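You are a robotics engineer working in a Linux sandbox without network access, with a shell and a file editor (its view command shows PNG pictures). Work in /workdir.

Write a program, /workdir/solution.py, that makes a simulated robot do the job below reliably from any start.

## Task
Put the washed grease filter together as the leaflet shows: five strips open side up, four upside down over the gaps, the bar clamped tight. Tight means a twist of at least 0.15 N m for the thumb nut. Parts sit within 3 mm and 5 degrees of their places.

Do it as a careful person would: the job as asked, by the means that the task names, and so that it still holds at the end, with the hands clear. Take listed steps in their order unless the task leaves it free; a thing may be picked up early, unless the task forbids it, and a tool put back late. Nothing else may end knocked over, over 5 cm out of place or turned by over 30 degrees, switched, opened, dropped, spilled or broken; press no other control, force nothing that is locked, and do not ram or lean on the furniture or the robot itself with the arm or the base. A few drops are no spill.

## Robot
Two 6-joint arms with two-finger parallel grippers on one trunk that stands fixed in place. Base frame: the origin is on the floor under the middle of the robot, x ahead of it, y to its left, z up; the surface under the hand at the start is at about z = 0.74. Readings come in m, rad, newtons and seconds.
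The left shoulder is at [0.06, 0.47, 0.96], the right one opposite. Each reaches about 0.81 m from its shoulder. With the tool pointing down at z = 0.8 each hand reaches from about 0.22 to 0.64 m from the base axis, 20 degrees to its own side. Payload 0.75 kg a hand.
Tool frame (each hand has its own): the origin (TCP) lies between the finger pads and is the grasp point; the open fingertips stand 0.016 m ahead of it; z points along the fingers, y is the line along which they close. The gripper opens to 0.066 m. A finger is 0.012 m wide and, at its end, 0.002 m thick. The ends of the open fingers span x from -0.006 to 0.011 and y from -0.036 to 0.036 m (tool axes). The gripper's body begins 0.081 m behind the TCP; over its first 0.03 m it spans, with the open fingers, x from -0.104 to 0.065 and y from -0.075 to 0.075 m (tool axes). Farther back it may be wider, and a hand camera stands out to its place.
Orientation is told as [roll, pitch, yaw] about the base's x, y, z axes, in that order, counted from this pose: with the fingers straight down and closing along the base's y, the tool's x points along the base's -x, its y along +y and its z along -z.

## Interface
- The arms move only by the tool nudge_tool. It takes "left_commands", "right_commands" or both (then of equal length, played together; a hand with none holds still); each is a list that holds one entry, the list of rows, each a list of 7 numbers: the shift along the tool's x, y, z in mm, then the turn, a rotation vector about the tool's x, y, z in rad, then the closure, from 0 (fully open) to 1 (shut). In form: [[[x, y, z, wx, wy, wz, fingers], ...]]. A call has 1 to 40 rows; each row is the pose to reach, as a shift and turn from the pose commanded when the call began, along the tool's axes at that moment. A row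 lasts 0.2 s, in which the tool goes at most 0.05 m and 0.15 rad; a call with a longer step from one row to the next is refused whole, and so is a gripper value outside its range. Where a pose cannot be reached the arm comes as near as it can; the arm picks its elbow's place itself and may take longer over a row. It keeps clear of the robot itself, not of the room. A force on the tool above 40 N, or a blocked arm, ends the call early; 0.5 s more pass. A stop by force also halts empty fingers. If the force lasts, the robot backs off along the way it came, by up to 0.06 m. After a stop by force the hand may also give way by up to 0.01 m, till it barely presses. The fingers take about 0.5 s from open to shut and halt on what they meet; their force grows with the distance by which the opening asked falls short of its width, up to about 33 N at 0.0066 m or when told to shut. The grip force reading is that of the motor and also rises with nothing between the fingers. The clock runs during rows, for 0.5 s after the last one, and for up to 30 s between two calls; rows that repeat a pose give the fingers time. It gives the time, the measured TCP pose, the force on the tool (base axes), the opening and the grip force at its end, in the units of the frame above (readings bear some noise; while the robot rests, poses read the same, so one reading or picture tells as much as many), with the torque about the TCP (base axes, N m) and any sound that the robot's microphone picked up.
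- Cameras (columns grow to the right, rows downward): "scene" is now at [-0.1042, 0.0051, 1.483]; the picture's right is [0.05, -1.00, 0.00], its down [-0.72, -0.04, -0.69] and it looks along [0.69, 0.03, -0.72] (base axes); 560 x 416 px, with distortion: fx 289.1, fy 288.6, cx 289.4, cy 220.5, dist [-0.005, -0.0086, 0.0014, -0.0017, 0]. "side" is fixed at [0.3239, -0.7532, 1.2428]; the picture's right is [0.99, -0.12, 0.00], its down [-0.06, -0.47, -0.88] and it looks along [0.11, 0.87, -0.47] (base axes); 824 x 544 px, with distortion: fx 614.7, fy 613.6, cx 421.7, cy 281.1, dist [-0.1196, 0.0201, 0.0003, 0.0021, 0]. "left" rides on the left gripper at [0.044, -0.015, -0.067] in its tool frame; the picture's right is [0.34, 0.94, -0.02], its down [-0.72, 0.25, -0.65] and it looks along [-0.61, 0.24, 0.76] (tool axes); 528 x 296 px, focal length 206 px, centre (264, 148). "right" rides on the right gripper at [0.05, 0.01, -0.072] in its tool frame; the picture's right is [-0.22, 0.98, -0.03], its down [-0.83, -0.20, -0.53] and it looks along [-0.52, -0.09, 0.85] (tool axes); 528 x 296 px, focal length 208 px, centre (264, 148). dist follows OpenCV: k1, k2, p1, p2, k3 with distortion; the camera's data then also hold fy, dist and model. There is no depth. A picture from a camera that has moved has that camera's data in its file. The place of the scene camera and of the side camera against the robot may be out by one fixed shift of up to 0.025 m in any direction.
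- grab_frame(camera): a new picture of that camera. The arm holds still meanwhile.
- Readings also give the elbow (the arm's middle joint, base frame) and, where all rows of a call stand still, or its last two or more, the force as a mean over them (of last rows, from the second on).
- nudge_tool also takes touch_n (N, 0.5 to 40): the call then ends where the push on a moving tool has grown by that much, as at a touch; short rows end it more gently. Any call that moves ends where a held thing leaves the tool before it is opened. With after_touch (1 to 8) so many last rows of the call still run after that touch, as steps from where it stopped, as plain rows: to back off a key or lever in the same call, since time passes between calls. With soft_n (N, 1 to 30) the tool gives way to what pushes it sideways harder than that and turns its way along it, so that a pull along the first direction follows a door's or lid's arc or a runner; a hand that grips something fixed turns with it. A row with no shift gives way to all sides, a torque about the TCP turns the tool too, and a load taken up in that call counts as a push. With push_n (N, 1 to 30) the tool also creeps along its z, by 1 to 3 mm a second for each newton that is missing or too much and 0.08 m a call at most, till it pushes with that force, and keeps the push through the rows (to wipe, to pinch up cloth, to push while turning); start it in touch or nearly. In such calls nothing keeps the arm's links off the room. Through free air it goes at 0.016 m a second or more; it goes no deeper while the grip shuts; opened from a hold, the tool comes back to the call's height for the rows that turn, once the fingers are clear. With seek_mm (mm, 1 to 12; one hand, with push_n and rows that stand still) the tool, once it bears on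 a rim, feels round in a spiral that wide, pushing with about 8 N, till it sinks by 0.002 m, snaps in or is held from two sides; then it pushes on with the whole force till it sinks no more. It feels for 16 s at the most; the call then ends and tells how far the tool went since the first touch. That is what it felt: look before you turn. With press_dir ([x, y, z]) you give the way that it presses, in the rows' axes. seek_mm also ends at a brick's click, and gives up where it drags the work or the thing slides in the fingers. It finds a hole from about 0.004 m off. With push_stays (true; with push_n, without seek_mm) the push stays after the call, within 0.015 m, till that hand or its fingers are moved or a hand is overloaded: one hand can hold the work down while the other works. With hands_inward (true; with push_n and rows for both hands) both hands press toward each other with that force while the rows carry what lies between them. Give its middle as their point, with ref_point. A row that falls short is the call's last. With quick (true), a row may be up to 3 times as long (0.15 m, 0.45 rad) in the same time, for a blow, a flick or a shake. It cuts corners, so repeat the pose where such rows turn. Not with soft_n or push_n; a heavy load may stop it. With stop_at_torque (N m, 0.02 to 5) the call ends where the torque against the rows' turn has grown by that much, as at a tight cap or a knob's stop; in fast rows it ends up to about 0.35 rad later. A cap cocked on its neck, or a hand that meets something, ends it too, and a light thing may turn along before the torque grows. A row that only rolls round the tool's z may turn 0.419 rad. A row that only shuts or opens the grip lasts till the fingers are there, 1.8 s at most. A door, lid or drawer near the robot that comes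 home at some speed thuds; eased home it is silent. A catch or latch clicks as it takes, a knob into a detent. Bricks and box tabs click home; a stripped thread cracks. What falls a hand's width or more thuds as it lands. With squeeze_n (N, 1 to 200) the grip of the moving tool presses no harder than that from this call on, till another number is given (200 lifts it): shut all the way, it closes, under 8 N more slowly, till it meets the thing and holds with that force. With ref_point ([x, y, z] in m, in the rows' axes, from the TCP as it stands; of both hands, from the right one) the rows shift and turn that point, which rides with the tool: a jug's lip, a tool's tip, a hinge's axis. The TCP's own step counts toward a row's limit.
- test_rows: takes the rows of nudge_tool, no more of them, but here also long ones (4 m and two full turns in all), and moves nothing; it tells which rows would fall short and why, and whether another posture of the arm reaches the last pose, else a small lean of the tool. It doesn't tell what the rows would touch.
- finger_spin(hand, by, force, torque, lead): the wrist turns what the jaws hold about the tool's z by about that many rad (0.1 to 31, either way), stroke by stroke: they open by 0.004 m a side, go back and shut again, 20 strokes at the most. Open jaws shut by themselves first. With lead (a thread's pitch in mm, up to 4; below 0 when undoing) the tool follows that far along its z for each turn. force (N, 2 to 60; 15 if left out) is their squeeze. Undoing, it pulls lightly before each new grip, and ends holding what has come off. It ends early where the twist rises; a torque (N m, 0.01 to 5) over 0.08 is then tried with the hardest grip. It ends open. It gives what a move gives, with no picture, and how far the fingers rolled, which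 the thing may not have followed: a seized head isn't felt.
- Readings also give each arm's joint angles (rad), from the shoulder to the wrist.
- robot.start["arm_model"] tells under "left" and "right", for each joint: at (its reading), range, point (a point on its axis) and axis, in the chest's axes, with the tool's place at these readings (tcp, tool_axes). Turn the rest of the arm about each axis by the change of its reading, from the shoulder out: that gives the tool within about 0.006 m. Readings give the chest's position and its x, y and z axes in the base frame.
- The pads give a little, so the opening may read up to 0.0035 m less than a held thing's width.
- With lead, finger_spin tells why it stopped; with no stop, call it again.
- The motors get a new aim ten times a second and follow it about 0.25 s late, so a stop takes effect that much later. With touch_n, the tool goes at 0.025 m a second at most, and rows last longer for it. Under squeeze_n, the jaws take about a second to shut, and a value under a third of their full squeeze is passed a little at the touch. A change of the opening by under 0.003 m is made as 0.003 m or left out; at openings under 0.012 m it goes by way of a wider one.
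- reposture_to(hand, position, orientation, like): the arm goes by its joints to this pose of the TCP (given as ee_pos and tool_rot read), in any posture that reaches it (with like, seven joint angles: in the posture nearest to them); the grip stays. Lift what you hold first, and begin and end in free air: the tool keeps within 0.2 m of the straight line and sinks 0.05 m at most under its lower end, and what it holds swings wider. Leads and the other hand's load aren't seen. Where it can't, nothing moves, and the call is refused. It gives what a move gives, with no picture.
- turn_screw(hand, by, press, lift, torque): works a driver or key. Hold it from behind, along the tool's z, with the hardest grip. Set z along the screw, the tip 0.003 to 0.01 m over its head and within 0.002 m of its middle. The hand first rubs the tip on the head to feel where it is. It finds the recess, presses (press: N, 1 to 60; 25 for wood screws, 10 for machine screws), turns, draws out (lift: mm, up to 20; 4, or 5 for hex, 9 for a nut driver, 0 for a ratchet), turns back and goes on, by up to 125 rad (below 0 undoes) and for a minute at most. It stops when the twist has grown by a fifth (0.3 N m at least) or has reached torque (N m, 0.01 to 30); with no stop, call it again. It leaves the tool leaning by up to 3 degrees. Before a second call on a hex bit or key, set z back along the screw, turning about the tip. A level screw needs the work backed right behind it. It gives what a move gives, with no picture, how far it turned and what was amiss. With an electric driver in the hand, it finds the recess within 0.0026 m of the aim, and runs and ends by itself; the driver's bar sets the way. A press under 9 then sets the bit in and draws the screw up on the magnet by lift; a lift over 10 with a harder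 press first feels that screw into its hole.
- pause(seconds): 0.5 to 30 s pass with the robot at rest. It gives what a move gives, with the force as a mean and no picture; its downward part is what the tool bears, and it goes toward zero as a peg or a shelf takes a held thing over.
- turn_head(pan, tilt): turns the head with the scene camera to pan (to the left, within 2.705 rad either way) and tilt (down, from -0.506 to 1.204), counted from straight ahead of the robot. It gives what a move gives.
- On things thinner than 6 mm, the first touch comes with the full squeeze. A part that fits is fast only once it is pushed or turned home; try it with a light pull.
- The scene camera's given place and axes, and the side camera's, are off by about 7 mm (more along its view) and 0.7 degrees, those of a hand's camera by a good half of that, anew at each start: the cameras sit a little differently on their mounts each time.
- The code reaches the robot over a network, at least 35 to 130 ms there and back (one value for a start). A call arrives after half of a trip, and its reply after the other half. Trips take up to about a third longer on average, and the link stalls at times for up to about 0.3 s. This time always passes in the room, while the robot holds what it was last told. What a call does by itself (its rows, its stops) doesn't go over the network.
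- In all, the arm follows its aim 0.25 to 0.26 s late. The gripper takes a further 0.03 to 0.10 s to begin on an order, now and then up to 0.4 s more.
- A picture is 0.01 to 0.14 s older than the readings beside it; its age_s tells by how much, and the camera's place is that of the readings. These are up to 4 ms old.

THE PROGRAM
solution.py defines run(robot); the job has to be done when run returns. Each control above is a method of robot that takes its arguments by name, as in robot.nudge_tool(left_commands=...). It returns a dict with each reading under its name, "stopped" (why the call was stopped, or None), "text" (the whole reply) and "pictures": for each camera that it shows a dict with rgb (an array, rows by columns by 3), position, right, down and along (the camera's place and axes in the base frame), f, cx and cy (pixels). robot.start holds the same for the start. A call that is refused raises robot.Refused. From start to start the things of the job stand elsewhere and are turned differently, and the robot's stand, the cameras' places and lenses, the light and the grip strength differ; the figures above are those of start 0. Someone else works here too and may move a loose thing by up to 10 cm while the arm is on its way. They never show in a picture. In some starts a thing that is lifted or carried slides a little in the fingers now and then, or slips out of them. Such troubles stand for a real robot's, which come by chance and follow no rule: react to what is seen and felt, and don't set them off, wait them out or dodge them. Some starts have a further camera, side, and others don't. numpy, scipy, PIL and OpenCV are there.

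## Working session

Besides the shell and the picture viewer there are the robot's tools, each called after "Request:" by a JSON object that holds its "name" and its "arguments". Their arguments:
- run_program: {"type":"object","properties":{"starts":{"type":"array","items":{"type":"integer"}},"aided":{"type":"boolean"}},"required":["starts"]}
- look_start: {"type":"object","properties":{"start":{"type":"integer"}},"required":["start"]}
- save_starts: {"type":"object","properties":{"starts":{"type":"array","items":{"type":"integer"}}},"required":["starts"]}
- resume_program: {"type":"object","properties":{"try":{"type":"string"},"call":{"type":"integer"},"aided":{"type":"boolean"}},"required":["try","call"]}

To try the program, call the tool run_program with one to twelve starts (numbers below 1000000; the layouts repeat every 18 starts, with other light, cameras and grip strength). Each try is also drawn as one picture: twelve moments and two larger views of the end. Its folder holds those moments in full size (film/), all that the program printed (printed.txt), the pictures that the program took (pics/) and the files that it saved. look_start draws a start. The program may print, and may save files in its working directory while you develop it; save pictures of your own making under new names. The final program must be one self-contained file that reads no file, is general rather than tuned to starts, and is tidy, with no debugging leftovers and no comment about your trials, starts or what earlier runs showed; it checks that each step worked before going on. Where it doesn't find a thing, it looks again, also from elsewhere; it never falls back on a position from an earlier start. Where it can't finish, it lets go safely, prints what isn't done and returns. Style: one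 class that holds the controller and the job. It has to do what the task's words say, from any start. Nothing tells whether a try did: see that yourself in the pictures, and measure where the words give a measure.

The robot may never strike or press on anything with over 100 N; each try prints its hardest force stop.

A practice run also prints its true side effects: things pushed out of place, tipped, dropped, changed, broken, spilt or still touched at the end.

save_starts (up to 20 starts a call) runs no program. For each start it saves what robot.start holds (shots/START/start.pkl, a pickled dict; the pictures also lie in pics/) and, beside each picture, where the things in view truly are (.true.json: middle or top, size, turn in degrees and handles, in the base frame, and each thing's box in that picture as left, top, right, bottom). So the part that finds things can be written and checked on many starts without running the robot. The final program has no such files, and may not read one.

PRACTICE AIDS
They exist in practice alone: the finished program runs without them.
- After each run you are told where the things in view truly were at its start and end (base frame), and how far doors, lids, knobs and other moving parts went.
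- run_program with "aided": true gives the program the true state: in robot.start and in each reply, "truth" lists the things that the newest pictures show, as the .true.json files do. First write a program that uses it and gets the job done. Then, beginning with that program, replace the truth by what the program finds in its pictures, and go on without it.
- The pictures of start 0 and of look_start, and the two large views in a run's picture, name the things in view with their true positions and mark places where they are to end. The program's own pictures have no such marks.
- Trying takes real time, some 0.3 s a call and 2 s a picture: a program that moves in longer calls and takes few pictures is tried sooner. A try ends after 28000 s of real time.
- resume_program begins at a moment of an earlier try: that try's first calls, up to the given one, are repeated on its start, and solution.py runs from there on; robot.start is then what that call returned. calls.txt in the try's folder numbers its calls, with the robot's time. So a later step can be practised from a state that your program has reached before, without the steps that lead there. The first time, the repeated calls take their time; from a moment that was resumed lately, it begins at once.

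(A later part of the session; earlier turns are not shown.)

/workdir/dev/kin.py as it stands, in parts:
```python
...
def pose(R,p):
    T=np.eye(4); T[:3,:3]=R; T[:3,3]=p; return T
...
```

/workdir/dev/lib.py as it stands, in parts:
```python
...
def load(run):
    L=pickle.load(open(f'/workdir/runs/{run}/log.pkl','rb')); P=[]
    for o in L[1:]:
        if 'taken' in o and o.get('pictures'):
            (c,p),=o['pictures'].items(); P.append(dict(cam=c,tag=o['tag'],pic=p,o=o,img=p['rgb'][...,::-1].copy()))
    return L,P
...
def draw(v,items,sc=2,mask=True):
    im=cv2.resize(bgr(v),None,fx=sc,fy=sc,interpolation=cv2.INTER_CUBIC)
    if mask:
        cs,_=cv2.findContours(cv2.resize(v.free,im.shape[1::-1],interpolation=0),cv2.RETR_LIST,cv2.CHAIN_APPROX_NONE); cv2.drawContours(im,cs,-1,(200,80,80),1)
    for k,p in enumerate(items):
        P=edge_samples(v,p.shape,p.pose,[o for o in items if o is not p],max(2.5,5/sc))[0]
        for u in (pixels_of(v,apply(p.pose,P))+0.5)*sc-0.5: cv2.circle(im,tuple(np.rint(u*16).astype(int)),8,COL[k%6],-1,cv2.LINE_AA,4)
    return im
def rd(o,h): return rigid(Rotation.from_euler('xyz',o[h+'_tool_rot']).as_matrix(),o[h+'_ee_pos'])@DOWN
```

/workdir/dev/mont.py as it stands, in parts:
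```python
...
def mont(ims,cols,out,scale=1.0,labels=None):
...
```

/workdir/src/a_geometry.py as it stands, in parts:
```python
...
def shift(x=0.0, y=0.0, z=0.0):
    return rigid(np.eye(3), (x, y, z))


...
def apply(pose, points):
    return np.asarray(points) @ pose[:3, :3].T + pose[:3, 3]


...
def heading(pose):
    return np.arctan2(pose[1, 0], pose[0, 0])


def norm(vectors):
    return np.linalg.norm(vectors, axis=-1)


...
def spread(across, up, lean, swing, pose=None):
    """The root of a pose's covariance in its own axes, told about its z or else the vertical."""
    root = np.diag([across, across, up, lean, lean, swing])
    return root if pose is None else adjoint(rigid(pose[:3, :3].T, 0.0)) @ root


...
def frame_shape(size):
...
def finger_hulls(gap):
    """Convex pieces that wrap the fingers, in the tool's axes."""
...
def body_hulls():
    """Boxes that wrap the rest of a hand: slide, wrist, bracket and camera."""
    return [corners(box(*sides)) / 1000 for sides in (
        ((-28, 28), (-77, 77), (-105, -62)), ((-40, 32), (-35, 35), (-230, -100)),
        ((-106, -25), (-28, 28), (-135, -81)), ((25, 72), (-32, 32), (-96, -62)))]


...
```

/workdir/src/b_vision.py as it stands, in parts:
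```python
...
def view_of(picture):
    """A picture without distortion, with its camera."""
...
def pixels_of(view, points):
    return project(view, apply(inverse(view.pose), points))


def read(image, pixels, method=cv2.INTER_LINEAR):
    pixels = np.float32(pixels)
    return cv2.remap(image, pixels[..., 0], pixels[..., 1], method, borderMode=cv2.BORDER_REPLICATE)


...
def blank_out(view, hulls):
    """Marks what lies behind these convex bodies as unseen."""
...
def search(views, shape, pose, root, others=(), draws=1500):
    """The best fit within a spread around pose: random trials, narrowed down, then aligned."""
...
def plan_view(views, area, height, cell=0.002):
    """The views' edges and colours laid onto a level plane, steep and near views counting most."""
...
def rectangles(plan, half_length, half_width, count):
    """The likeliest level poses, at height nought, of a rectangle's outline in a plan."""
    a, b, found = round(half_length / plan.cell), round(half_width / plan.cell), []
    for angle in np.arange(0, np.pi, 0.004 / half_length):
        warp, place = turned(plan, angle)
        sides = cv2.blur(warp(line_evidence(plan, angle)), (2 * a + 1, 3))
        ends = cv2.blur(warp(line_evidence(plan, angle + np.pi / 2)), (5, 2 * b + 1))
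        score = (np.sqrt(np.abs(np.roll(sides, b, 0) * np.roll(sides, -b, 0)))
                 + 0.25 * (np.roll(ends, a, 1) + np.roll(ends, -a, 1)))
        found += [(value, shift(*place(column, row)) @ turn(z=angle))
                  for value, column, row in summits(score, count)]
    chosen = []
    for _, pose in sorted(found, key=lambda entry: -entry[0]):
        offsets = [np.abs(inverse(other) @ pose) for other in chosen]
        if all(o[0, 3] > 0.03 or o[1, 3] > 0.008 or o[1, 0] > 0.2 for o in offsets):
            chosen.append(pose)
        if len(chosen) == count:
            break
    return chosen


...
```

```bash
cd /workdir && cat solution.py && cat dev/k1.py dev/data.py dev/mont.py && cat dev/vis0.py
```

```text
import numpy as np, pickle, time
from scipy.spatial.transform import Rotation as Rot
import cv2
R0=np.diag([-1.,1.,-1.])
def rot_of(rpy): return Rot.from_euler('xyz',rpy).as_matrix()@R0
def rpy_of(R): return Rot.from_matrix(R@R0).as_euler('xyz')
def rexp(v): return cv2.Rodrigues(np.asarray(v,float))[0]
def rlog(R): return Rot.from_matrix(R).as_rotvec()
def pose(R,p):
    T=np.eye(4); T[:3,:3]=R; T[:3,3]=p; return T
def inv(T): return pose(T[:3,:3].T,-T[:3,:3].T@T[:3,3])
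J6=[0,1,3,4,5,6]
class Kin:
    def __init__(s,start,h):
        m=start['arm_model'][h]; c=np.array(start['chest position'])
        s.at=np.array(m['at'])[J6]; s.rng=np.array(m['range'])[J6]; s.pt=np.array(m['point'])[J6]+c
        s.ax=np.array(m['axis'])[J6]; s.ax/=np.linalg.norm(s.ax,axis=1)[:,None]
        s.T0=pose(Rot.from_matrix(np.array(m['tool_axes']).T).as_matrix(),np.array(m['tcp'])+c)
    def fk(s,q,jac=False):
        T=np.eye(4); A=[];P=[]
        for a,p,d in zip(s.ax,s.pt,q-s.at):
            A.append(T[:3,:3]@a); P.append(T[:3,:3]@p+T[:3,3])
            R=rexp(a*d); T=T@pose(R,p-R@p)
        T=T@s.T0
        if not jac: return T
        A=np.array(A);P=np.array(P); s.A=A; s.P=P
        return T,np.vstack([np.cross(A,T[:3,3]-P).T,A.T])
    def ik(s,T,q):
        q=np.array(q,float)
        for i in range(60):
            F,J=s.fk(q,True)
            e=np.r_[T[:3,3]-F[:3,3],rlog(T[:3,:3]@F[:3,:3].T)]
            if np.abs(e).max()<1e-7: break
            d=np.linalg.solve(J.T@J+1e-6*np.eye(6),J.T@e); q+=d*min(1,0.4/np.abs(d).max())
        return q
def meas(o,h): return pose(rot_of(o[h+'_tool_rot']),o[h+'_ee_pos'])
def qof(o,h): return np.array(o[h+'_joint angles'])[J6]
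class C:
    def __init__(s,robot):
        s.r=robot; s.last=robot.start; s.log=[]
        s.cmd={h:meas(s.last,h) for h in ('left','right')}
        s.k={h:Kin(robot.start,h) for h in s.cmd}
        s.g={'left':0.,'right':0.}
        s.rec('start',robot.start)
    def rec(s,tag,o):
        if 't' in o: s.last=o
        d={k:v for k,v in s.last.items() if k!='pictures'}; d.update(o); d['tag']=tag; d['cmd']={h:T.copy() for h,T in s.cmd.items()}
        s.log.append(d); return o
    def rows(s,h,T,g=None,v=0.03,w=0.12,hold=0,n=None):
        D=inv(s.cmd[h])@T; d=D[:3,3]; rv=rlog(D[:3,:3])
        if n is None: n=max(1,int(np.ceil(max(np.linalg.norm(d)/v,np.linalg.norm(rv)/w))))
        if g is not None: s.g[h]=g
        return [[*map(float,d*1000*min(k,n)/n),*map(float,rv*min(k,n)/n),s.g[h]] for k in range(1,n+1+hold)]
    def moveT(s,h,T,g=None,v=0.03,hold=0,tag='move',n=None,**kw):
        o=s.r.nudge_tool(**{h+'_commands':[s.rows(h,T,g,v=v,hold=hold,n=n)]},**kw)
        s.cmd[h]=T.copy()
        if o['stopped']:
            print('STOP',o['stopped']); s.cmd[h]=meas(o,h)
        if 'short' in o['text']: print([l for l in o['text'].split('\n') if 'short' in l])
        return s.rec(tag,o)
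    def move(s,h,p,rpy,**kw): return s.moveT(h,pose(rot_of(rpy),p),**kw)
    def repo(s,h,p,rpy):
        o=s.r.reposture_to(hand=h,position=list(map(float,p)),orientation=list(map(float,rpy))); s.cmd[h]=pose(rot_of(rpy),p); return s.rec('repo',o)
    def ok(s,h,T):
        q=s.k[h].ik(T,qof(s.last,h)); k=s.k[h]
        return np.abs(k.fk(q)-T).max()<1e-4 and (q>k.rng[:,0]+0.1).all() and (q<k.rng[:,1]-0.1).all()
    def grab(s,c,tag='pic'):
        return s.rec(tag,s.r.grab_frame(camera=c))
    def save(s): pickle.dump(s.log,open('log.pkl','wb'))
    def goq(s,h,q1,g=None,tag='move'):
        k=s.k[h]; q0=k.ik(s.cmd[h],qof(s.last,h))
        W=lambda T:T[:3,3]-0.2*T[:3,2]
        w0,w1=W(k.fk(q0)),W(k.fk(q1))
        n=max(2,int(np.ceil(max(np.linalg.norm(w1-w0)/0.025,np.abs(q1-q0).sum()/0.16))))
        while True:
            P=[]
            for t in np.arange(1,n+1)/n:
                T=k.fk(q0+(q1-q0)*t); T[:3,3]+=w0+(w1-w0)*t-W(T); P.append(T)
            Q=[s.cmd[h]]+P
            if all(np.linalg.norm(a[:3,3]-b[:3,3])<0.048 and np.linalg.norm(rlog(a[:3,:3].T@b[:3,:3]))<0.14 for a,b in zip(Q,Q[1:])): break
            n+=2
        if g is not None: s.g[h]=g
        for i in range(0,n,20):
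            rows=[]
            for T in P[i:i+20]:
                D=inv(s.cmd[h])@T; rows.append([*map(float,D[:3,3]*1000),*map(float,rlog(D[:3,:3])),s.g[h]])
            rows.append(rows[-1])
            o=s.r.nudge_tool(**{h+'_commands':[rows]}); s.cmd[h]=T
            if o['stopped']: print('STOP',o['stopped']); s.cmd[h]=meas(o,h)
            if 'short' in o['text']: print([l for l in o['text'].split('\n') if 'short' in l])
            s.rec(tag,o)
    def solve(s,h,T):
        k=s.k[h]; w=T[:3,3]-0.2*T[:3,2]-k.pt[1]
        if not 0.2<np.linalg.norm(w)<0.585: return None
        q=np.array([np.arctan2(w[1],w[0])*k.ax[0][2],0.3,1.4,0,1.4,0.])
        F=k.fk(q); k.fk(q,True); q[5]=rlog(T[:3,:3]@F[:3,:3].T)@k.A[5]
        q=k.ik(T,q); q[5]=(q[5]+np.pi)%(2*np.pi)-np.pi
        if np.abs(k.fk(q)-T).max()<1e-4 and (q>k.rng[:,0]+0.1).all() and (q<k.rng[:,1]-0.1).all() and abs(q[3])<1.3 and q[4]>0.3: return q
def run(robot):
    c=C(robot); rng=np.random.default_rng(int(robot.start['left_ee_pos'][0]*1e4))
    t0=time.time()
    tr=robot.start['truth']
    cam={}
    for h in c.cmd:
        p=robot.start['pictures'][h]; cam[h]=inv(c.cmd[h])@pose(np.c_[p['right'],p['down'],p['along']],p['position'])
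    park={h:c.solve(h,pose(rot_of([0,0,sg*0.9]),[0.22,sg*0.68,1.05])) for h,sg in (('left',1),('right',-1))}
    for h in park: c.goq(h,park[h])
    c.rec('head',robot.turn_head(pan=0.15,tilt=0.9)); c.grab('scene','scene')
    if 'side' in robot.start['pictures']: c.grab('side','side')
    fr=[t for t in tr if t['name']=='filter frame'][0]
    for h,sg in (('left',1),('right',-1)):
        for x,y in ((0.3,0.55),(0.48,0.55),(0.48,0.35),(0.3,0.35),(0.3,0.12),(0.44,0.12)):
            q=c.solve(h,pose(rot_of([0,0,0]),[x,sg*y,1.0]))
            if q is not None: c.goq(h,q); c.grab(h,'survey')
        q=c.solve(h,pose(rot_of([0,0,0]),[0.36,sg*0.2,0.92])); c.goq(h,q)
        for g in (0,0.3,0.55,0.8):
            c.moveT(h,c.cmd[h],g=g,hold=2); c.grab(h,'grip')
        c.moveT(h,c.cmd[h],g=0,hold=2)
        views=[]
        near=[t for t in tr if t['name'] in('baffle strip','thumb nut') and (t['centre'][1]-fr['centre'][1])*sg>0]+[t for t in tr if t['name']=='clamp bar']*2
        for t in [fr]*18+near:
            for tries in range(300):
                R=rexp(np.r_[rng.uniform(-0.45,0.45,2),0])@rot_of([0,0,rng.uniform(-np.pi,np.pi)])
                tgt=np.array(t['centre'])+np.r_[rng.uniform(-1,1,2)*([0.04,0.1] if t is fr else 0.02),0]
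                d=rng.uniform(0.17,0.33) if t is fr else rng.uniform(0.14,0.2)
                p=tgt-R@(cam[h][:3,3]+cam[h][:3,:3]@np.array([0,-0.35,0.94])*d)
                if p[2]<fr['centre'][2]+0.075 or (p-0.1*R[:,2])[0]>0.52: continue
                q=c.solve(h,pose(R,p))
                if q is not None: views.append((q,t['name'])); break
        views.sort(key=lambda v:v[0][5])
        for q,n in views: c.goq(h,q); c.grab(h,n)
        c.goq(h,park[h])
    print(time.time()-t0)
    c.save()
from vis0 import *
from scipy.optimize import least_squares
fv=pickle.load(open('/workdir/dev/fv2.pkl','rb'))
def grav(k,q):
    T,J=k.fk(q,True); A,P=k.A,k.P
    ms=[(1,0.8,P[1]*0.33+P[2]*0.67),(2,0.33,(P[2]+P[3])/2),(3,0.42,(P[3]+P[4])/2),(4,0.12,P[4]+0.04*T[:3,2]),(5,0.65,T[:3,3]-0.1*T[:3,2]-0.01*T[:3,0])]
    return np.array([sum(m*np.cross(c-P[j],[0,0,-9.81])@A[j] for i,m,c in ms if i>=j) for j in range(6)])
for st in (0,1,2,3,10,13):
    L,P=load(f'005_start{st}'); fr=L[0]['truth'][0]; T=true_pose(fr)
    for h in ('left','right'):
        k=Kin(L[0],h); D=[]
        for a,i,M,sc,H in fv:
            if a==st and P[i]['cam']==h:
                o=P[i]['o']; Tm=meas(o,h); X=inv(Tm)@view_of(P[i]['pic']).T; q=k.ik(Tm,qof(o,h)); qc=k.ik(o['cmd'][h],q)
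                D.append(NS(q=q,X=X,M=M,sc=sc,H=H,g=grav(k,q),e=q-qc,i=i))
        D.sort(key=lambda d:d.i)
        X0=D[0].X
        out=[]
        for mode in (0,1,2):
            sd=np.r_[[0.003]*3,[0.005]*3,[0.04]*6,[0.02 if mode else 1e-6]*6,[0.01 if mode>1 else 1e-6]*6,0.0003,0.0003,0.0003,0.005,0.002]
            def res(x,raw=False):
                x=x*sd; F=T@twist(np.r_[x[24:27],0,0,x[27]]); r=[]
                for d in D:
                    M=d.M.copy(); M[:3,3]*=1+x[28]
                    Tt=F@inv(M)@inv(X0@twist(x[:6])); Tp=k.fk(d.q+x[6:12]+x[12:18]*d.g+x[18:24]*np.tanh(d.g/0.03))
                    r.append(np.r_[(Tt-Tp)[:3,3],rlog(Tt[:3,:3]@Tp[:3,:3].T)])
                    if raw: r[-1]=np.r_[r[-1],k.ik(Tt,d.q)-d.q]
                r=np.array(r)
                return r if raw else np.r_[(r/np.r_[[0.0007]*3,[0.004]*3]).ravel(),x/sd]
            o=least_squares(res,np.zeros(len(sd)),loss='soft_l1',f_scale=1.5); r=res(o.x,True); x=o.x*sd*1000
            print(st,h,mode,'rms',1.48*np.median(np.abs(r[:,:6]),0)*1000,'' if mode<2 else '\n   X %s off %s\n   sag %s play %s'%(x[:6],x[6:12],x[12:18],x[18:24]))
        if st==1:
            print(np.std([untwist(inv(X0)@d.X) for d in D],0)*1000)
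            for d,e in zip(D,r): print(d.i,round(d.sc,2),d.q,(e[6:]*1000).round(),d.g[1:],(d.e*1000).round())
import sys; sys.path.insert(0,'/workdir/dev')
from kin import *
from mont import mont
def load(run):
    L=pickle.load(open(f'/workdir/runs/{run}/log.pkl','rb')); P=[]
    for o in L[1:]:
        if 'taken' in o and o.get('pictures'):
            (c,p),=o['pictures'].items(); P.append(dict(cam=c,tag=o['tag'],pic=p,o=o,img=p['rgb'][...,::-1].copy()))
    return L,P
import sys,cv2,numpy as np
def mont(ims,cols,out,scale=1.0,labels=None):
    ims=[cv2.resize(i,None,fx=scale,fy=scale,interpolation=cv2.INTER_CUBIC if scale>1 else cv2.INTER_AREA) if scale!=1 else i.copy() for i in ims]
    h=max(i.shape[0] for i in ims); w=max(i.shape[1] for i in ims)
    rows=(len(ims)+cols-1)//cols
    o=np.zeros((rows*h,cols*w,3),np.uint8)
    for k,i in enumerate(ims):
        if i.ndim==2: i=cv2.cvtColor(i,cv2.COLOR_GRAY2BGR)
        if labels: cv2.putText(i,str(labels[k]),(4,i.shape[0]-6),0,0.5,(0,255,255),1)
        o[k//cols*h:k//cols*h+i.shape[0],k%cols*w:k%cols*w+i.shape[1]]=i
    cv2.imwrite(out,o)
if __name__=='__main__':
    mont([cv2.imread(f) for f in sys.argv[4:]],int(sys.argv[2]),sys.argv[1],float(sys.argv[3]),[f.split('/')[-1] for f in sys.argv[4:]])
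import sys; sys.path.insert(0,'/workdir/dev')
from data import *
from types import SimpleNamespace as NS
np.set_printoptions(precision=2,suppress=True,linewidth=200)
def box_edges(lo,hi):
    c=np.array([lo,hi],float); out=[]
    for a in range(3):
        b,d=(a+1)%3,(a+2)%3
        for i in (0,1):
            for j in (0,1):
                e=c.copy(); e[:,b]=c[i,b]; e[:,d]=c[j,d]; out.append(e)
    return out
def ring(x,y,z,r,n=16,ph=0):
    a=np.linspace(0,2*np.pi,n+1)+ph; p=np.c_[x+r*np.cos(a),y+r*np.sin(a),np.full(n+1,z)]
    return list(np.stack([p[:-1],p[1:]],1))
def box(x,y,z): return np.sort(np.array([x,y,z],float).T,0)
FR=dict(L=146.1,W=91.2,Wo=91.2,H=28.1,Li=116.85,Wi=86.45,Hl=28.1,Wl=69.15,zl=2.35,pitch=50,bw=8.05,bt=5.85,bm=21.1,bi=75.85,bh=25.9,sx=131.5,sr=2.6,sh=48.0)
def frame_shape(g):
    g=NS(**g); B=[];E=[];rods=[]
    for s in (-1,1):
        B+=[box((s*g.Li,s*g.L),(-g.W,g.W),(0,g.H)),box((-g.Li-5,g.Li+5),(s*g.Wi,s*g.Wo),(0,g.Hl)),box((-g.Li-5,g.Li+5),(s*g.Wl,s*g.Wo),(0,g.zl))]
        E+=[[(s*g.L,-g.W,z),(s*g.L,g.W,z)] for z in (0,g.H)]+[[(-g.Li,s*g.Wo,z),(g.Li,s*g.Wo,z)] for z in (0,g.Hl)]
        E+=[[(s*g.Li,-g.Wi,g.H),(s*g.Li,g.Wi,g.H)],[(s*g.Li,-g.Wl,0),(s*g.Li,g.Wl,0)],[(-g.Li,s*g.Wi,g.Hl),(g.Li,s*g.Wi,g.Hl)],[(-g.Li,s*g.Wl,g.zl),(g.Li,s*g.Wl,g.zl)],[(-g.Li,s*g.Wi,g.zl),(g.Li,s*g.Wi,g.zl)]]
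        for t in (-1,1):
            E+=[[(s*g.L,t*g.W,0),(s*g.L,t*g.W,g.H)],[(s*g.Li,t*g.Wi,g.zl),(s*g.Li,t*g.Wi,g.H)],[(s*g.Li,t*g.Wi,g.zl),(s*g.Li,t*g.Wl,g.zl)]]+[[(s*g.Li,t*g.W,z),(s*g.L,t*g.W,z)] for z in (0,g.H)]
        for k in (-1.5,-.5,.5,1.5):
            x=k*g.pitch
            B+=[box((x-g.bw,x+g.bw),(s*g.bi,s*g.Wo),(0,g.bm)),box((x-g.bt,x+g.bt),(s*g.bi,s*g.Wo),(0,g.bh))]
            o=[(x-g.bw,g.zl),(x-g.bw,g.bm),(x-g.bt,g.bh),(x+g.bt,g.bh),(x+g.bw,g.bm),(x+g.bw,g.zl)]
            for i in range(6):
                (a,b),(c,d)=o[i-1],o[i]
                E+=[[(a,s*y,b),(c,s*y,d)] for y in (g.bi,g.Wi)]
                if i not in(1,4): E.append([(c,s*g.bi,d),(c,s*g.Wi,d)])
        rods.append((s*g.sx,0,g.sr,g.H,g.sh)); E+=ring(s*g.sx,0,g.sh,g.sr,8)
    return NS(E=np.array(E,float)/1000,B=np.array(B)/1000,rods=np.array(rods)/1000)
ST=dict(L=85,W=16,H=17,t=1.0)
def strip_shape(g):
    g=NS(**g); h=g.H/2; w=g.W-g.t/2; z=-h+g.t/2
    B=[box((-g.W,g.W),(-g.L,g.L),(-h,-h+g.t))]; E=[]
    for s in (-1,1):
        B.append(box((s*g.W,s*(g.W-g.t)),(-g.L,g.L),(-h,h)))
        E+=[[(s*x,-g.L,zz),(s*x,g.L,zz)] for x,zz in ((w,h),(g.W,-h),(g.W-g.t,-h+g.t))]
        E+=[[(-w,s*g.L,z),(w,s*g.L,z)]]+[[(x,s*g.L,z),(x,s*g.L,h)] for x in (-w,w)]
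    return NS(E=np.array(E,float)/1000,B=np.array(B)/1000,rods=np.zeros((0,5)))
BAR=dict(L=145.5,W=11.75,t=3,hl=35,hw=7,H=27.5,sx=132,r=4.2)
def bar_shape(g):
    g=NS(**g); B=[box((-g.L,g.L),(-g.W,g.W),(0,g.t)),box((-g.hl,g.hl),(-g.hw,g.hw),(g.t,g.H))]
    E=box_edges(*B[0])+box_edges(*B[1])+ring(g.sx,0,g.t,g.r,8)+ring(-g.sx,0,g.t,g.r,8)
    return NS(E=np.array(E,float)/1000,B=np.array(B)/1000,rods=np.zeros((0,5)))
def edges_seen(sh,eye):
    E=[sh.E]
    for x,y,r,z0,z1 in sh.rods:
        d=np.array([y-eye[1],eye[0]-x]); d*=r/np.linalg.norm(d)
        E.append([[(x+s*d[0],y+s*d[1],z0),(x+s*d[0],y+s*d[1],z1)] for s in (-1,1)])
    return np.concatenate(E)
def hidden(P,eye,B,m=0.00015):
    d=eye-P; d=np.where(np.abs(d)<1e-9,1e-9,d)[:,None]
    a=(B[:,0]+m-P[:,None])/d; b=(B[:,1]-m-P[:,None])/d
    t0=np.minimum(a,b).max(2); t1=np.maximum(a,b).min(2)
    return ((t1>t0)&(t1>0)&(t0<1)).any(1)
def view_of(p,mask=None):
    lab=cv2.cvtColor(p['rgb'].astype(np.float32)/255,cv2.COLOR_RGB2Lab)*np.float32([1,1.5,1.5])
    R=Rot.from_matrix(np.c_[p['right'],p['down'],p['along']]).as_matrix()
    return NS(rgb=p['rgb'],lab=lab,T=pose(R,p['position']),f=np.array([p['f'],p.get('fy',p['f'])]),c=np.array([p['cx'],p['cy']])-0.5,dist=p.get('dist'),free=np.ones(lab.shape[:2],bool) if mask is None else ~mask)
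def proj(v,P):
    return P[...,:2]/np.maximum(P[...,2:],1e-3)*v.f+v.c
def app(T,P): return P@T[:3,:3].T+T[:3,3]
def isfree(v,u,m=3):
    h,w=v.free.shape; i=np.rint(u).astype(int)
    ok=(i[...,0]>=m)&(i[...,0]<w-m)&(i[...,1]>=m)&(i[...,1]<h-m)
    return ok&v.free[np.clip(i[...,1],0,h-1),np.clip(i[...,0],0,w-1)]
def samples(v,sh,M,step=6):
    """M: object->camera. returns edge index, fraction"""
    eye=inv(M)[:3,3]; E=edges_seen(sh,eye); C=app(M,E)
    z=np.maximum(C[...,2],0.05); 
    ln=np.linalg.norm(np.diff(C[...,:2]/z[...,None],axis=1)[:,0],axis=1)*v.f[0]
    n=np.clip(np.rint(ln/step+0.25),0,150).astype(int)
    idx=np.repeat(np.arange(len(E)),n); t=(np.arange(n.sum())-np.repeat(np.cumsum(n)-n,n)+0.5)/n[idx]
    t=t*z[idx,0]/(t*z[idx,0]+(1-t)*z[idx,1])
    P=E[idx,0]+(E[idx,1]-E[idx,0])*t[:,None]; Q=app(M,P)
    ok=(Q[:,2]>0.03)&isfree(v,proj(v,Q)); ok[ok]=~hidden(P[ok],eye,sh.B)
    D=E[idx,1]-E[idx,0]; D/=np.linalg.norm(D,axis=1)[:,None]
    return idx[ok],t[ok],P[ok],D[ok]
def normals(v,M,P,D):
    u=proj(v,app(M,P)); d=proj(v,app(M,P+D*1e-4))-u; d/=np.linalg.norm(d,axis=1)[:,None]+1e-12
    return u,np.c_[-d[:,1],d[:,0]]
def peaks(v,u,n,reach,K=4):
    s=np.arange(-reach-1.5,reach+1.6,0.5); t=np.c_[n[:,1],-n[:,0]]
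    prof=0
    for a in (-2,-1,0,1,2):
        g=(u[:,None]+s[:,None]*n[:,None]+a*t[:,None]).astype(np.float32)
        prof=prof+cv2.remap(v.lab,g[...,0],g[...,1],cv2.INTER_CUBIC,borderMode=cv2.BORDER_REPLICATE)/5
    d=(prof[:,4:]+prof[:,3:-1]-prof[:,1:-3]-prof[:,:-4])/3
    g=np.linalg.norm(d,axis=2); s=s[3:-3]
    a,b,c=g[:,:-2],g[:,1:-1],g[:,2:]
    pk=np.where((b>a)&(b>=c),b,0); off=s+0.25*(c-a)/np.maximum(2*b-a-c,1e-6)*(pk>0)
    return off,pk
def weigh(off,pk,r,sig,g0=2.0):
    w=pk**2/(pk**2+g0**2)*np.sqrt(pk/(pk.max(1,keepdims=True)+1e-6))*np.exp(-0.5*((off-r[:,None])/sig)**2)
    W=w.sum(1); return (w*off).sum(1)/(W+1e-9),W/(W+0.25)
def jac(v,Q,n):
    g=np.c_[n*v.f/Q[:,2:],-(n*v.f*Q[:,:2]).sum(1)/Q[:,2]**2]
    return np.c_[g,np.cross(Q,g)]
def twist(x): return pose(rexp(x[3:]),x[:3])
def untwist(T): return np.r_[T[:3,3],rlog(T[:3,:3])]
def refine(v,sh,M,M0,sd,sigs=(3,2,1.3,0.9)):
    for sig in sigs:
        idx,t,P,D=samples(v,sh,M)
        if len(P)<10: return M,0,None
        u,n=normals(v,M,P,D); off,pk=peaks(v,u,n,np.ceil(2.5*sig+1))
        for it in range(5):
            Q=app(M,P); r=((proj(v,Q)-u)*n).sum(1); y,w=weigh(off,pk,r,sig); J=jac(v,Q,n)
            H=(J.T*w)@J/(2*sig)**2; x=np.linalg.solve(H+np.diag(sd**-2.),(J.T*w)@(y-r)/(2*sig)**2-untwist(M@inv(M0))/sd**2)
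            M=twist(x)@M
    return M,w.mean(),H
def edge_maps(v,blur,NB=12):
    L=cv2.GaussianBlur(v.lab,(0,0),0.8); gx=cv2.Sobel(L,-1,1,0)/8; gy=cv2.Sobel(L,-1,0,1)/8
    a,b,c=[cv2.GaussianBlur(x.sum(2),(0,0),0.8) for x in (gx*gx,gx*gy,gy*gy)]
    m=np.sqrt((a-c)**2+4*b*b); th=0.5*np.arctan2(2*b,a-c); m=m/(m+2.0**2)*v.free
    return np.array([cv2.GaussianBlur(m*np.cos(th-k*np.pi/NB)**16-0.2*m,(0,0),blur) for k in range(NB)])
def search(v,sh,M0,sd,rng):
    idx,t,P,D=samples(v,sh,M0,9)
    if len(P)<10: return M0,0,None
    u,n=normals(v,M0,P,D); b=np.rint(np.arctan2(n[:,1],n[:,0])/np.pi*12).astype(int)%12; Q=app(M0,P)
    X=rng.normal(size=(4000,6))*sd; h,w=v.free.shape
    for blur,k in ((4,0.3),(2.5,0.15),(1.5,0.07),(1.2,0)):
        m=edge_maps(v,blur)
        U=np.rint(proj(v,Q@Rot.from_rotvec(X[:,3:]).as_matrix().transpose(0,2,1)+X[:,None,:3])).astype(int)
        sc=m[b,np.clip(U[...,1],0,h-1),np.clip(U[...,0],0,w-1)].mean(1)-0.001*((X/sd)**2).sum(1)
        X=X[np.argsort(-sc)[:40]]
        if k: X=np.repeat(X,40,0)+rng.normal(size=(1600,6))*sd*k
    return max((refine(v,sh,twist(x)@M0,M0,sd) for x in X[[0,5,20]]),key=lambda r:r[1])
def draw(v,items,sc=2):
    im=cv2.resize(v.rgb[...,::-1],None,fx=sc,fy=sc,interpolation=cv2.INTER_CUBIC)
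    for sh,M,col in items:
        P=samples(v,sh,M,2.5)[2]
        for u in (proj(v,app(M,P))+0.5)*sc-0.5: cv2.circle(im,tuple(np.rint(u*16).astype(int)),10,col,-1,cv2.LINE_AA,4)
    return im
def finger_mask(P,h):
    g=np.array([p['pic']['rgb'].max(2) for p in P if p['cam']==h and p['tag']!='grip'])
    m=np.percentile(g,75,axis=0)<75
    return cv2.dilate(m.astype(np.uint8),np.ones((9,9),np.uint8))>0
def true_pose(t,turn=0):
    return pose(rexp([0,0,np.radians(t['yaw'])]),[*t['centre'][:2],t['foot_top_z'][0]])
def scaled(sh,s): return NS(E=sh.E*s,B=sh.B*s,rods=sh.rods*s)
def ba(make,g,free,V,sd,sigs=(2.5,2,2,1.5,1.5,1.2,1,1,0.8,0.8)):
    """V: list of NS(v,M,M0,s)"""
    g=dict(g)
    for sig in sigs:
        sh0=make(g); shs=[make({**g,k:g[k]+0.01}) for k in free]
        Hs=np.eye(len(free))*0.05; bs=np.zeros(len(free)); sc=[]
        for e in V:
            sh=scaled(sh0,e.s); e.M,e.sc,H=refine(e.v,sh,e.M,e.M0,sd,(sig,)); e.H=H; sc.append(e.sc)
            if H is None: continue
            idx,t,P,D=samples(e.v,sh,e.M); u,n=normals(e.v,e.M,P,D); off,pk=peaks(e.v,u,n,np.ceil(2.5*sig+1))
            y,w=weigh(off,pk,np.zeros(len(P)),sig); J=jac(e.v,app(e.M,P),n); eye=inv(e.M)[:3,3]; G=[]
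            for s2 in shs:
                E=edges_seen(scaled(s2,e.s),eye); dP=(E[idx,0]+(E[idx,1]-E[idx,0])*t[:,None]-P)*100
                G.append(((dP@e.M[:3,:3].T)*J[:,:3]).sum(1))
            G=np.array(G).T; A=np.linalg.inv((J.T*w)@J+np.diag(sd**-2.)); B=(G.T*w)@J
            Hs+=(G.T*w)@G-B@A@B.T; bs+=(G.T*w)@y-B@A@((J.T*w)@y)
        d=np.linalg.solve(Hs,bs)
        for k,x in zip(free,d): g[k]+=1.3*x
        print(sig,round(np.mean(sc),3),' '.join(f'{k}={g[k]:.2f}' for k in free))
    return g
```

View /workdir/start0/pics/000_scene.png

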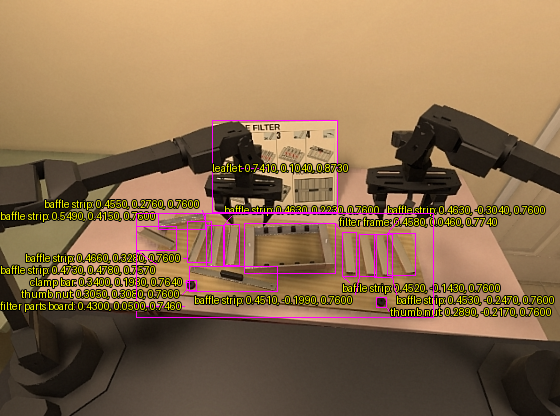

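View /workdir/start0/pics/000_side.png

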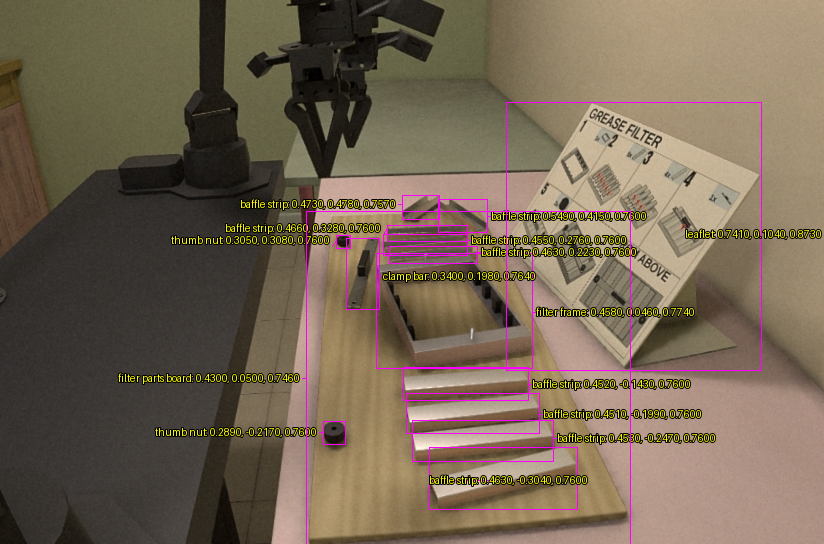

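```bash
cd /workdir && export OMP_NUM_THREADS=1 && ls shots/0 shots/0/pics && python3 -c "
import json;t=json.load(open('shots/3/pics/000_scene.true.json'));print(json.dumps(t)[:2500])"
cat >> dev/lib.py <<'EOF'

import json
def shot(k):
    return pickle.load(open(f'/workdir/shots/{k}/start.pkl','rb')), json.load(open(f'/workdir/shots/{k}/pics/000_scene.true.json'))
EOF
```

```text
shots/0:
pics
start.pkl

shots/0/pics:
000_left.json
000_left.png
000_left.true.json
000_right.json
000_right.png
000_right.true.json
000_scene.json
000_scene.png
000_scene.true.json
000_side.json
000_side.png
000_side.true.json
{"time_s": 0.0, "things": [{"name": "filter frame", "centre": [0.527, 0.021, 0.772], "size": [0.259, 0.162, 0.043], "yaw": -98.0, "tilt": 0, "foot_top_z": [0.75, 0.793], "box": [267, 207, 334, 246]}, {"name": "baffle strip", "centre": [0.546, 0.199, 0.758], "size": [0.028, 0.15, 0.015], "yaw": 86.0, "tilt": 0, "foot_top_z": [0.75, 0.765], "box": [253, 215, 264, 233]}, {"name": "baffle strip", "centre": [0.558, 0.246, 0.758], "size": [0.028, 0.15, 0.015], "yaw": 83.0, "tilt": 0, "foot_top_z": [0.75, 0.765], "box": [242, 205, 259, 229]}, {"name": "baffle strip", "centre": [0.417, 0.282, 0.758], "size": [0.028, 0.15, 0.015], "yaw": -9.0, "tilt": 0, "foot_top_z": [0.75, 0.765], "box": [216, 233, 253, 248]}, {"name": "baffle strip", "centre": [0.584, 0.341, 0.758], "size": [0.028, 0.15, 0.015], "yaw": 135.0, "tilt": 0, "foot_top_z": [0.75, 0.765], "box": [221, 199, 244, 221]}, {"name": "baffle strip", "centre": [0.519, 0.453, 0.754], "size": [0.028, 0.15, 0.015], "yaw": 29.0, "tilt": 7, "foot_top_z": [0.738, 0.77], "box": [185, 209, 221, 228]}, {"name": "baffle strip", "centre": [0.506, -0.133, 0.758], "size": [0.028, 0.15, 0.015], "yaw": -100.0, "tilt": 180, "foot_top_z":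 [0.75, 0.765], "box": [331, 217, 342, 248]}, {"name": "baffle strip", "centre": [0.49, -0.192, 0.758], "size": [0.028, 0.15, 0.015], "yaw": -105.0, "tilt": 180, "foot_top_z": [0.75, 0.765], "box": [345, 221, 358, 252]}, {"name": "baffle strip", "centre": [0.517, -0.252, 0.758], "size": [0.028, 0.15, 0.015], "yaw": -97.0, "tilt": 180, "foot_top_z": [0.75, 0.765], "box": [362, 217, 370, 248]}, {"name": "baffle strip", "centre": [0.468, -0.301, 0.758], "size": [0.028, 0.15, 0.015], "yaw": -111.0, "tilt": 180, "foot_top_z": [0.75, 0.765], "box": [372, 227, 387, 259]}, {"name": "clamp bar", "centre": [0.399, 0.029, 0.763], "size": [0.258, 0.021, 0.024], "yaw": 84.0, "tilt": 0, "foot_top_z": [0.75, 0.775], "box": [264, 242, 330, 258]}, {"name": "thumb nut", "centre": [0.365, 0.129, 0.758], "size": [0.024, 0.022, 0.015], "yaw": 39.0, "tilt": 0, "foot_top_z": [0.75, 0.765], "box": [267, 251, 273, 257]}, {"name": "thumb nut", "centre": [0.442, -0.37, 0.749], "size": [0.024, 0.022, 0.015], "yaw": 139.0, "tilt": 26, "foot_top_z": [0.735, 0.762], "box": [395, 247, 403, 254]}, {"name": "filter parts board", "centre": [0.504, 0.031, 0.744], "size": [0.788, 0.302, 0.012], "yaw": -97.0, "tilt": 0, "foot_top_z": [0.738, 0.75], "box": [196, 194, 399, 283]}, {"name": "leaflet", "centre": [0.772, -0.062, 0.871],
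```

```bash
cd /workdir && export OMP_NUM_THREADS=1 && cat > dev/t1.py <<'EOF'
from lib import *
ims=[]
for k in list(range(22))+[36,37,1000,5001]:
    s,tr=shot(k); fr=tr['things'][0]
    v=view_of(s['pictures']['scene'])
    for h in HANDS:
        T=rd(s,h); blank_out(v,[apply(T,x) for x in finger_hulls(OPEN)+body_hulls()])
    t0=time.time()
    plan=plan_view([v],((0.15,0.8),(-0.45,0.55)),0.775,0.003)
    c=[(size,p) for size in (0.88,0.95,1.02) for p in rectangles(plan,size*FRAME.x,size*FRAME.y,3)]
    t1=time.time()
    fits=[]
    for size,p in c:
        p=shift(z=0.75)@p
        f=search([v],frame_shape(size),p,spread(0.008,0.008,0.01,0.03),draws=500); f.size=size; fits.append(f)
    fits.sort(key=lambda f:-f.score); f=fits[0]
    wrong=[g.score for g in fits if norm(g.pose[:2,3]-fr['centre'][:2])>0.05]
    print(k,'%.2f'%f.score,f.count,f.size,'%.2f'%(fr['size'][0]/.2924),(f.pose[:3,3]-np.r_[fr['centre'][:2],fr['foot_top_z'][0]])*1000,round((np.degrees(heading(f.pose))-fr['yaw']+90)%180-90,1),'wrong',np.round(wrong[:1],2),'%.1f %.1f'%(t1-t0,time.time()-t1))
    im=draw(v,[Record(shape=frame_shape(f.size),pose=f.pose)],2); u=np.int32(pixels_of(v,np.array(fr['centre']))*2)
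    ims.append(im[u[1]-80:u[1]+80,u[0]-120:u[0]+120])
mont(ims,6,'v/a.png')
EOF
python3 dev/t1.py
```

```text
0 0.72 170 0.88 0.90 [-5.14 -8.42 13.26] -1.2 wrong [0.56] 1.0 0.4
1 0.48 228 1.02 0.96 [-171.14   39.46    6.41] -0.1 wrong [0.48] 0.9 0.4
2 0.52 205 0.88 0.99 [-176.35  -53.2    14.89] -1.8 wrong [0.52] 0.9 0.4
3 0.51 179 0.95 0.89 [-152.2    20.04    2.15] 1.0 wrong [0.51] 0.9 0.3
4 0.71 171 1.02 0.96 [ 23.21  12.22 -17.29] -0.3 wrong [0.44] 0.9 0.3
5 0.54 206 0.88 0.92 [-138.1   106.62   11.15] 3.1 wrong [0.54] 0.9 0.4
6 0.72 156 0.95 0.92 [-1.48 16.16 -5.9 ] 0.4 wrong [0.53] 0.9 0.3
7 0.71 189 0.95 0.92 [-4.93  9.71 -6.48] 0.7 wrong [] 0.9 0.4
8 0.54 151 0.88 0.88 [ 336.27 -179.94  -26.19] 82.2 wrong [0.54] 0.9 0.4
9 0.47 196 0.88 0.92 [-141.67   61.17   -4.28] 7.4 wrong [0.47] 0.9 0.4
10 0.71 194 0.95 0.97 [-6.9  -3.18 18.95] -0.4 wrong [] 0.9 0.4
11 0.69 214 1.02 0.98 [14.54 11.08  1.32] -0.1 wrong [0.49] 0.9 0.4
12 0.46 164 1.02 0.99 [ -36.46 -281.39   -4.26] -85.9 wrong [0.46] 0.9 0.3
13 0.58 182 0.95 0.96 [-134.43   34.13   -6.68] 0.8 wrong [0.58] 0.9 0.3
14 0.71 140 1.02 0.99 [  9.41 -30.45   2.15] -0.1 wrong [0.49] 0.9 0.4
15 0.48 195 0.95 1.02 [-174.13   33.42  -10.85] -0.3 wrong [0.48] 0.9 0.4
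16 0.72 138 0.95 0.92 [12.89 -5.45 -7.93] 0.3 wrong [0.57] 0.9 0.3
17 0.63 135 0.95 0.90 [18.15  4.24 -4.28] -0.6 wrong [0.48] 0.8 0.3
18 0.48 172 1.02 0.90 [-72.02 312.07  -0.8 ] 81.8 wrong [0.48] 0.8 0.3
19 0.55 183 1.02 0.96 [-56.66 238.69   6.27] 87.6 wrong [0.55] 0.8 0.3
20 0.72 167 0.95 0.99 [-15.11   1.94  16.31] -0.4 wrong [0.6] 0.9 0.3
21 0.58 127 1.02 0.89 [ 16.66 -27.09   2.07] 2.0 wrong [0.49] 0.8 0.3
36 0.52 169 0.95 0.90 [-16.22   0.92  -7.44] -0.1 wrong [0.46] 0.8 0.3
37 0.52 199 0.88 0.96 [-163.35   26.07   11.33] -0.8 wrong [0.52] 0.8 0.3
1000 0.72 183 1.02 0.97 [36.32 21.88 -9.78] 0.0 wrong [] 0.8 0.3
5001 0.74 164 1.02 1.02 [7.11 4.18 3.9 ] 1.0 wrong [0.51] 0.8 0.3
```

View /workdir/v/a.png

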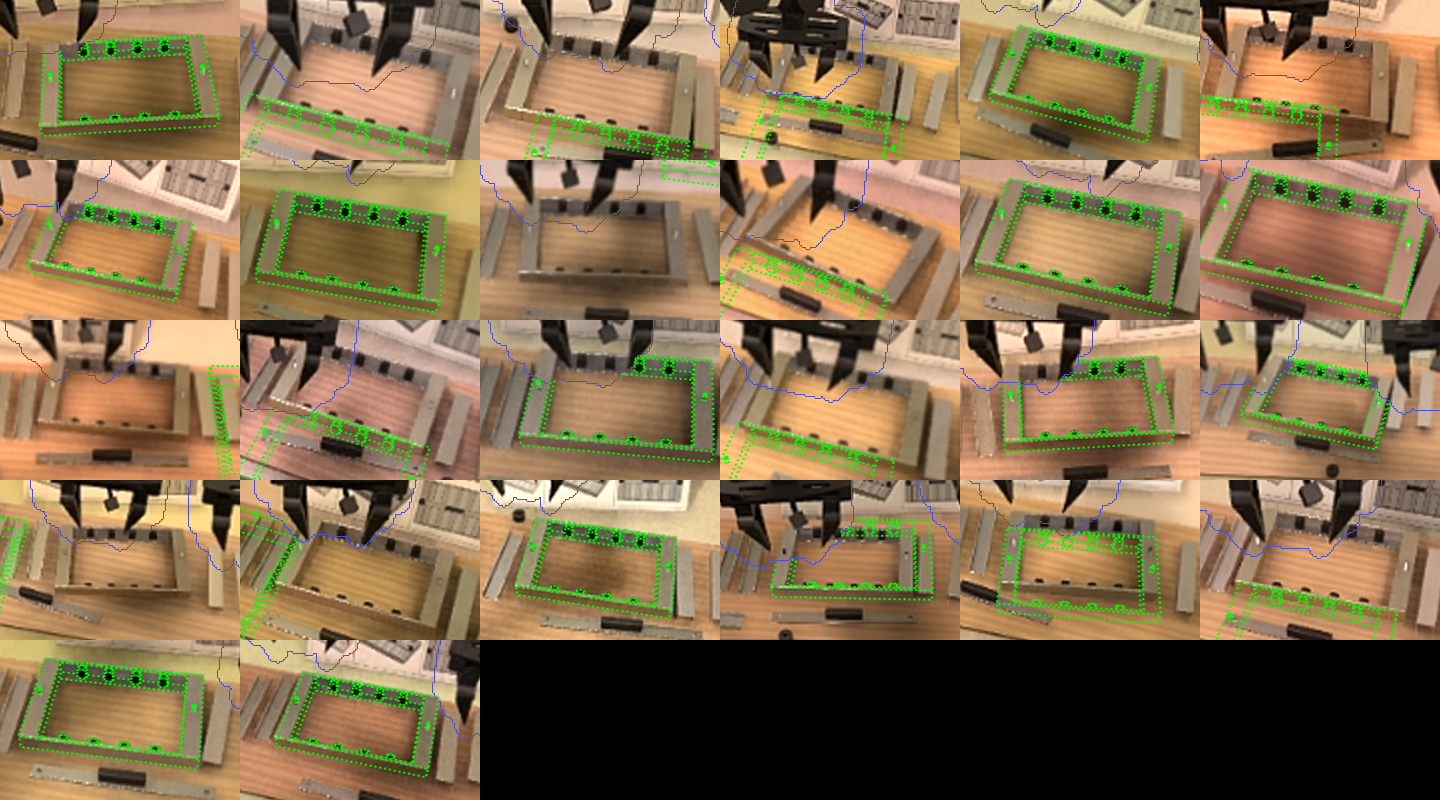

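```bash
cd /workdir && export OMP_NUM_THREADS=1 && python3 - <<'EOF'
import re
s=open('src/b_vision.py').read()
s=s.replace("""        score = (np.sqrt(np.abs(np.roll(sides, b, 0) * np.roll(sides, -b, 0)))
                 + 0.25 * (np.roll(ends, a, 1) + np.roll(ends, -a, 1)))
""","""        score = (np.sqrt(np.abs(np.roll(sides, b, 0) * np.roll(sides, -b, 0)))
                 + max(0.25, b / a) * (np.roll(ends, a, 1) + np.roll(ends, -a, 1)))
""")
open('src/b_vision.py','w').write(s)
EOF
cat > dev/t1.py <<'EOF'
from lib import *
ims=[]
def cases():
    for k in (0,1,2,3,10,13):
        L,P=load(f'005_start{k}'); yield 'p%d'%k,view_of(P[0]['pic']),L[0]['truth'][0]
    for k in list(range(22))+[36,37,1000,5001]:
        s,tr=shot(k); v=view_of(s['pictures']['scene'])
        yield k,v,tr['things'][0]
for k,v,fr in cases():
    t0=time.time()
    plan=plan_view([v],((0.15,0.8),(-0.45,0.55)),0.775,0.003)
    c=[(size,i,p) for size in (0.86,0.92,0.98,1.04) for i,p in enumerate(rectangles(plan,size*FRAME.x,size*FRAME.y,8))]
    t1=time.time()
    fits=[]
    for size,i,p in c:
        p=shift(z=0.75)@p
        f=search([v],frame_shape(size),p,spread(0.01,0.008,0.01,0.03),draws=500); f.size=size; f.i=i; fits.append(f)
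    fits.sort(key=lambda f:-f.score); f=fits[0]
    wrong=[g.score for g in fits if norm(g.pose[:2,3]-fr['centre'][:2])>0.06]
    print(k,'%.2f'%f.score,f.count,f.size,'%.2f'%(fr['size'][0]/.2924),(f.pose[:3,3]-np.r_[fr['centre'][:2],fr['foot_top_z'][0]])*1000,round((np.degrees(heading(f.pose))-fr['yaw']+90)%180-90,1),'wrong',np.round(wrong[:1],2),sorted(g.i for g in fits if g.score>f.score-0.04))
EOF
python3 dev/t1.py
```

```text
p0 0.73 183 0.92 0.90 [10.95 -9.25 -9.06] -1.3 wrong [0.55] [1, 3, 5]
p1 0.71 194 0.98 0.96 [-0.16 -9.66  4.49] -0.4 wrong [0.46] [0, 2, 3, 5]
p2 0.73 183 0.98 0.99 [-4.79 -1.51  8.7 ] -1.5 wrong [0.6] [0, 1, 2, 4]
p3 0.74 148 0.92 0.89 [ 22.97  17.06 -10.01] 1.0 wrong [0.6] [0, 0, 1, 2, 2, 3, 4]
p10 0.72 196 0.98 0.97 [7.02 1.82 0.57] -0.4 wrong [0.57] [0, 0, 2, 7]
p13 0.71 165 0.98 0.96 [38.78  6.78 -7.92] 0.0 wrong [0.57] [0, 1, 2, 2]
0 0.74 185 0.92 0.90 [11.82 -7.41 -8.64] -1.2 wrong [0.58] [1, 2]
1 0.67 188 0.98 0.96 [ 0.25 -9.3   6.28] -0.4 wrong [0.49] [2, 6]
2 0.71 187 0.98 0.99 [-6.53 -4.8   7.56] -1.3 wrong [0.56] [0, 1, 2]
3 0.70 148 0.92 0.89 [24.09 15.39 -7.39] 1.0 wrong [0.62] [1, 4, 5]
4 0.70 169 0.98 0.96 [9.21 9.53 0.82] -0.0 wrong [0.53] [0, 0, 1, 7]
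5 0.69 181 0.92 0.92 [ 6.67 27.33 17.9 ] 0.0 wrong [0.56] [1, 1]
6 0.72 162 0.92 0.92 [-12.36  14.61   6.68] 0.3 wrong [0.53] [0, 1, 3, 3, 6]
7 0.70 185 0.92 0.92 [-17.65   6.89   9.62] 0.5 wrong [0.5] [0, 0, 1, 2, 3]
8 0.70 178 0.92 0.88 [ 21.63   0.02 -14.1 ] 0.5 wrong [0.55] [0, 3]
9 0.70 175 0.92 0.92 [12.63 -2.86  3.2 ] -0.7 wrong [0.52] [0, 3, 3, 4, 5, 7]
10 0.72 198 0.98 0.97 [6.56 0.77 1.31] -0.4 wrong [0.55] [0, 0, 1, 3, 5]
11 0.69 213 0.98 0.98 [-5.26  8.49 24.43] -0.1 wrong [0.52] [0, 0, 3, 5]
12 0.71 165 1.04 0.99 [ 35.67  11.32 -16.51] -0.6 wrong [0.52] [4, 7]
13 0.69 165 0.98 0.96 [38.17  6.04 -8.08] 0.3 wrong [0.57] [0, 2, 6]
14 0.70 191 0.98 0.99 [ -9.95 -31.6   26.17] -0.4 wrong [0.52] [0, 0, 7]
15 0.69 190 1.04 1.02 [ 2.15  2.48 -9.66] -0.1 wrong [0.51] [0, 2, 7]
16 0.70 176 0.92 0.92 [ 0.75 -5.86  6.06] 0.3 wrong [0.56] [1, 3]
17 0.67 154 0.92 0.90 [15.41  3.15 -0.59] -0.8 wrong [0.53] [0, 0, 1, 2, 2, 3, 5, 5]
18 0.71 151 0.92 0.90 [15.13 -1.39 -4.55] -0.8 wrong [0.55] [0, 1]
19 0.71 174 0.92 0.96 [-39.48  -9.6   29.22] -0.5 wrong [0.55] [0, 0, 1, 5]
20 0.73 171 0.98 0.99 [-6.99  2.99  5.82] 0.0 wrong [0.6] [0, 1, 3, 4, 6, 7]
21 0.72 156 0.92 0.89 [17.04 -8.52 -6.92] 1.2 wrong [0.55] [0, 0, 1, 2, 3, 5, 6]
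36 0.74 169 0.92 0.90 [18.98  6.22  2.78] -0.6 wrong [0.58] [0, 1, 2, 4]
37 0.73 176 0.98 0.96 [ 10.32 -14.66  -2.55] 0.0 wrong [0.55] [0, 3, 6]
1000 0.72 181 0.98 0.97 [15.25 14.4  16.86] -0.2 wrong [0.52] [0, 0, 1, 1, 2, 3, 3]
5001 0.74 165 1.04 1.02 [13.54  5.96 -4.2 ] 1.0 wrong [0.58] [0, 3]
```

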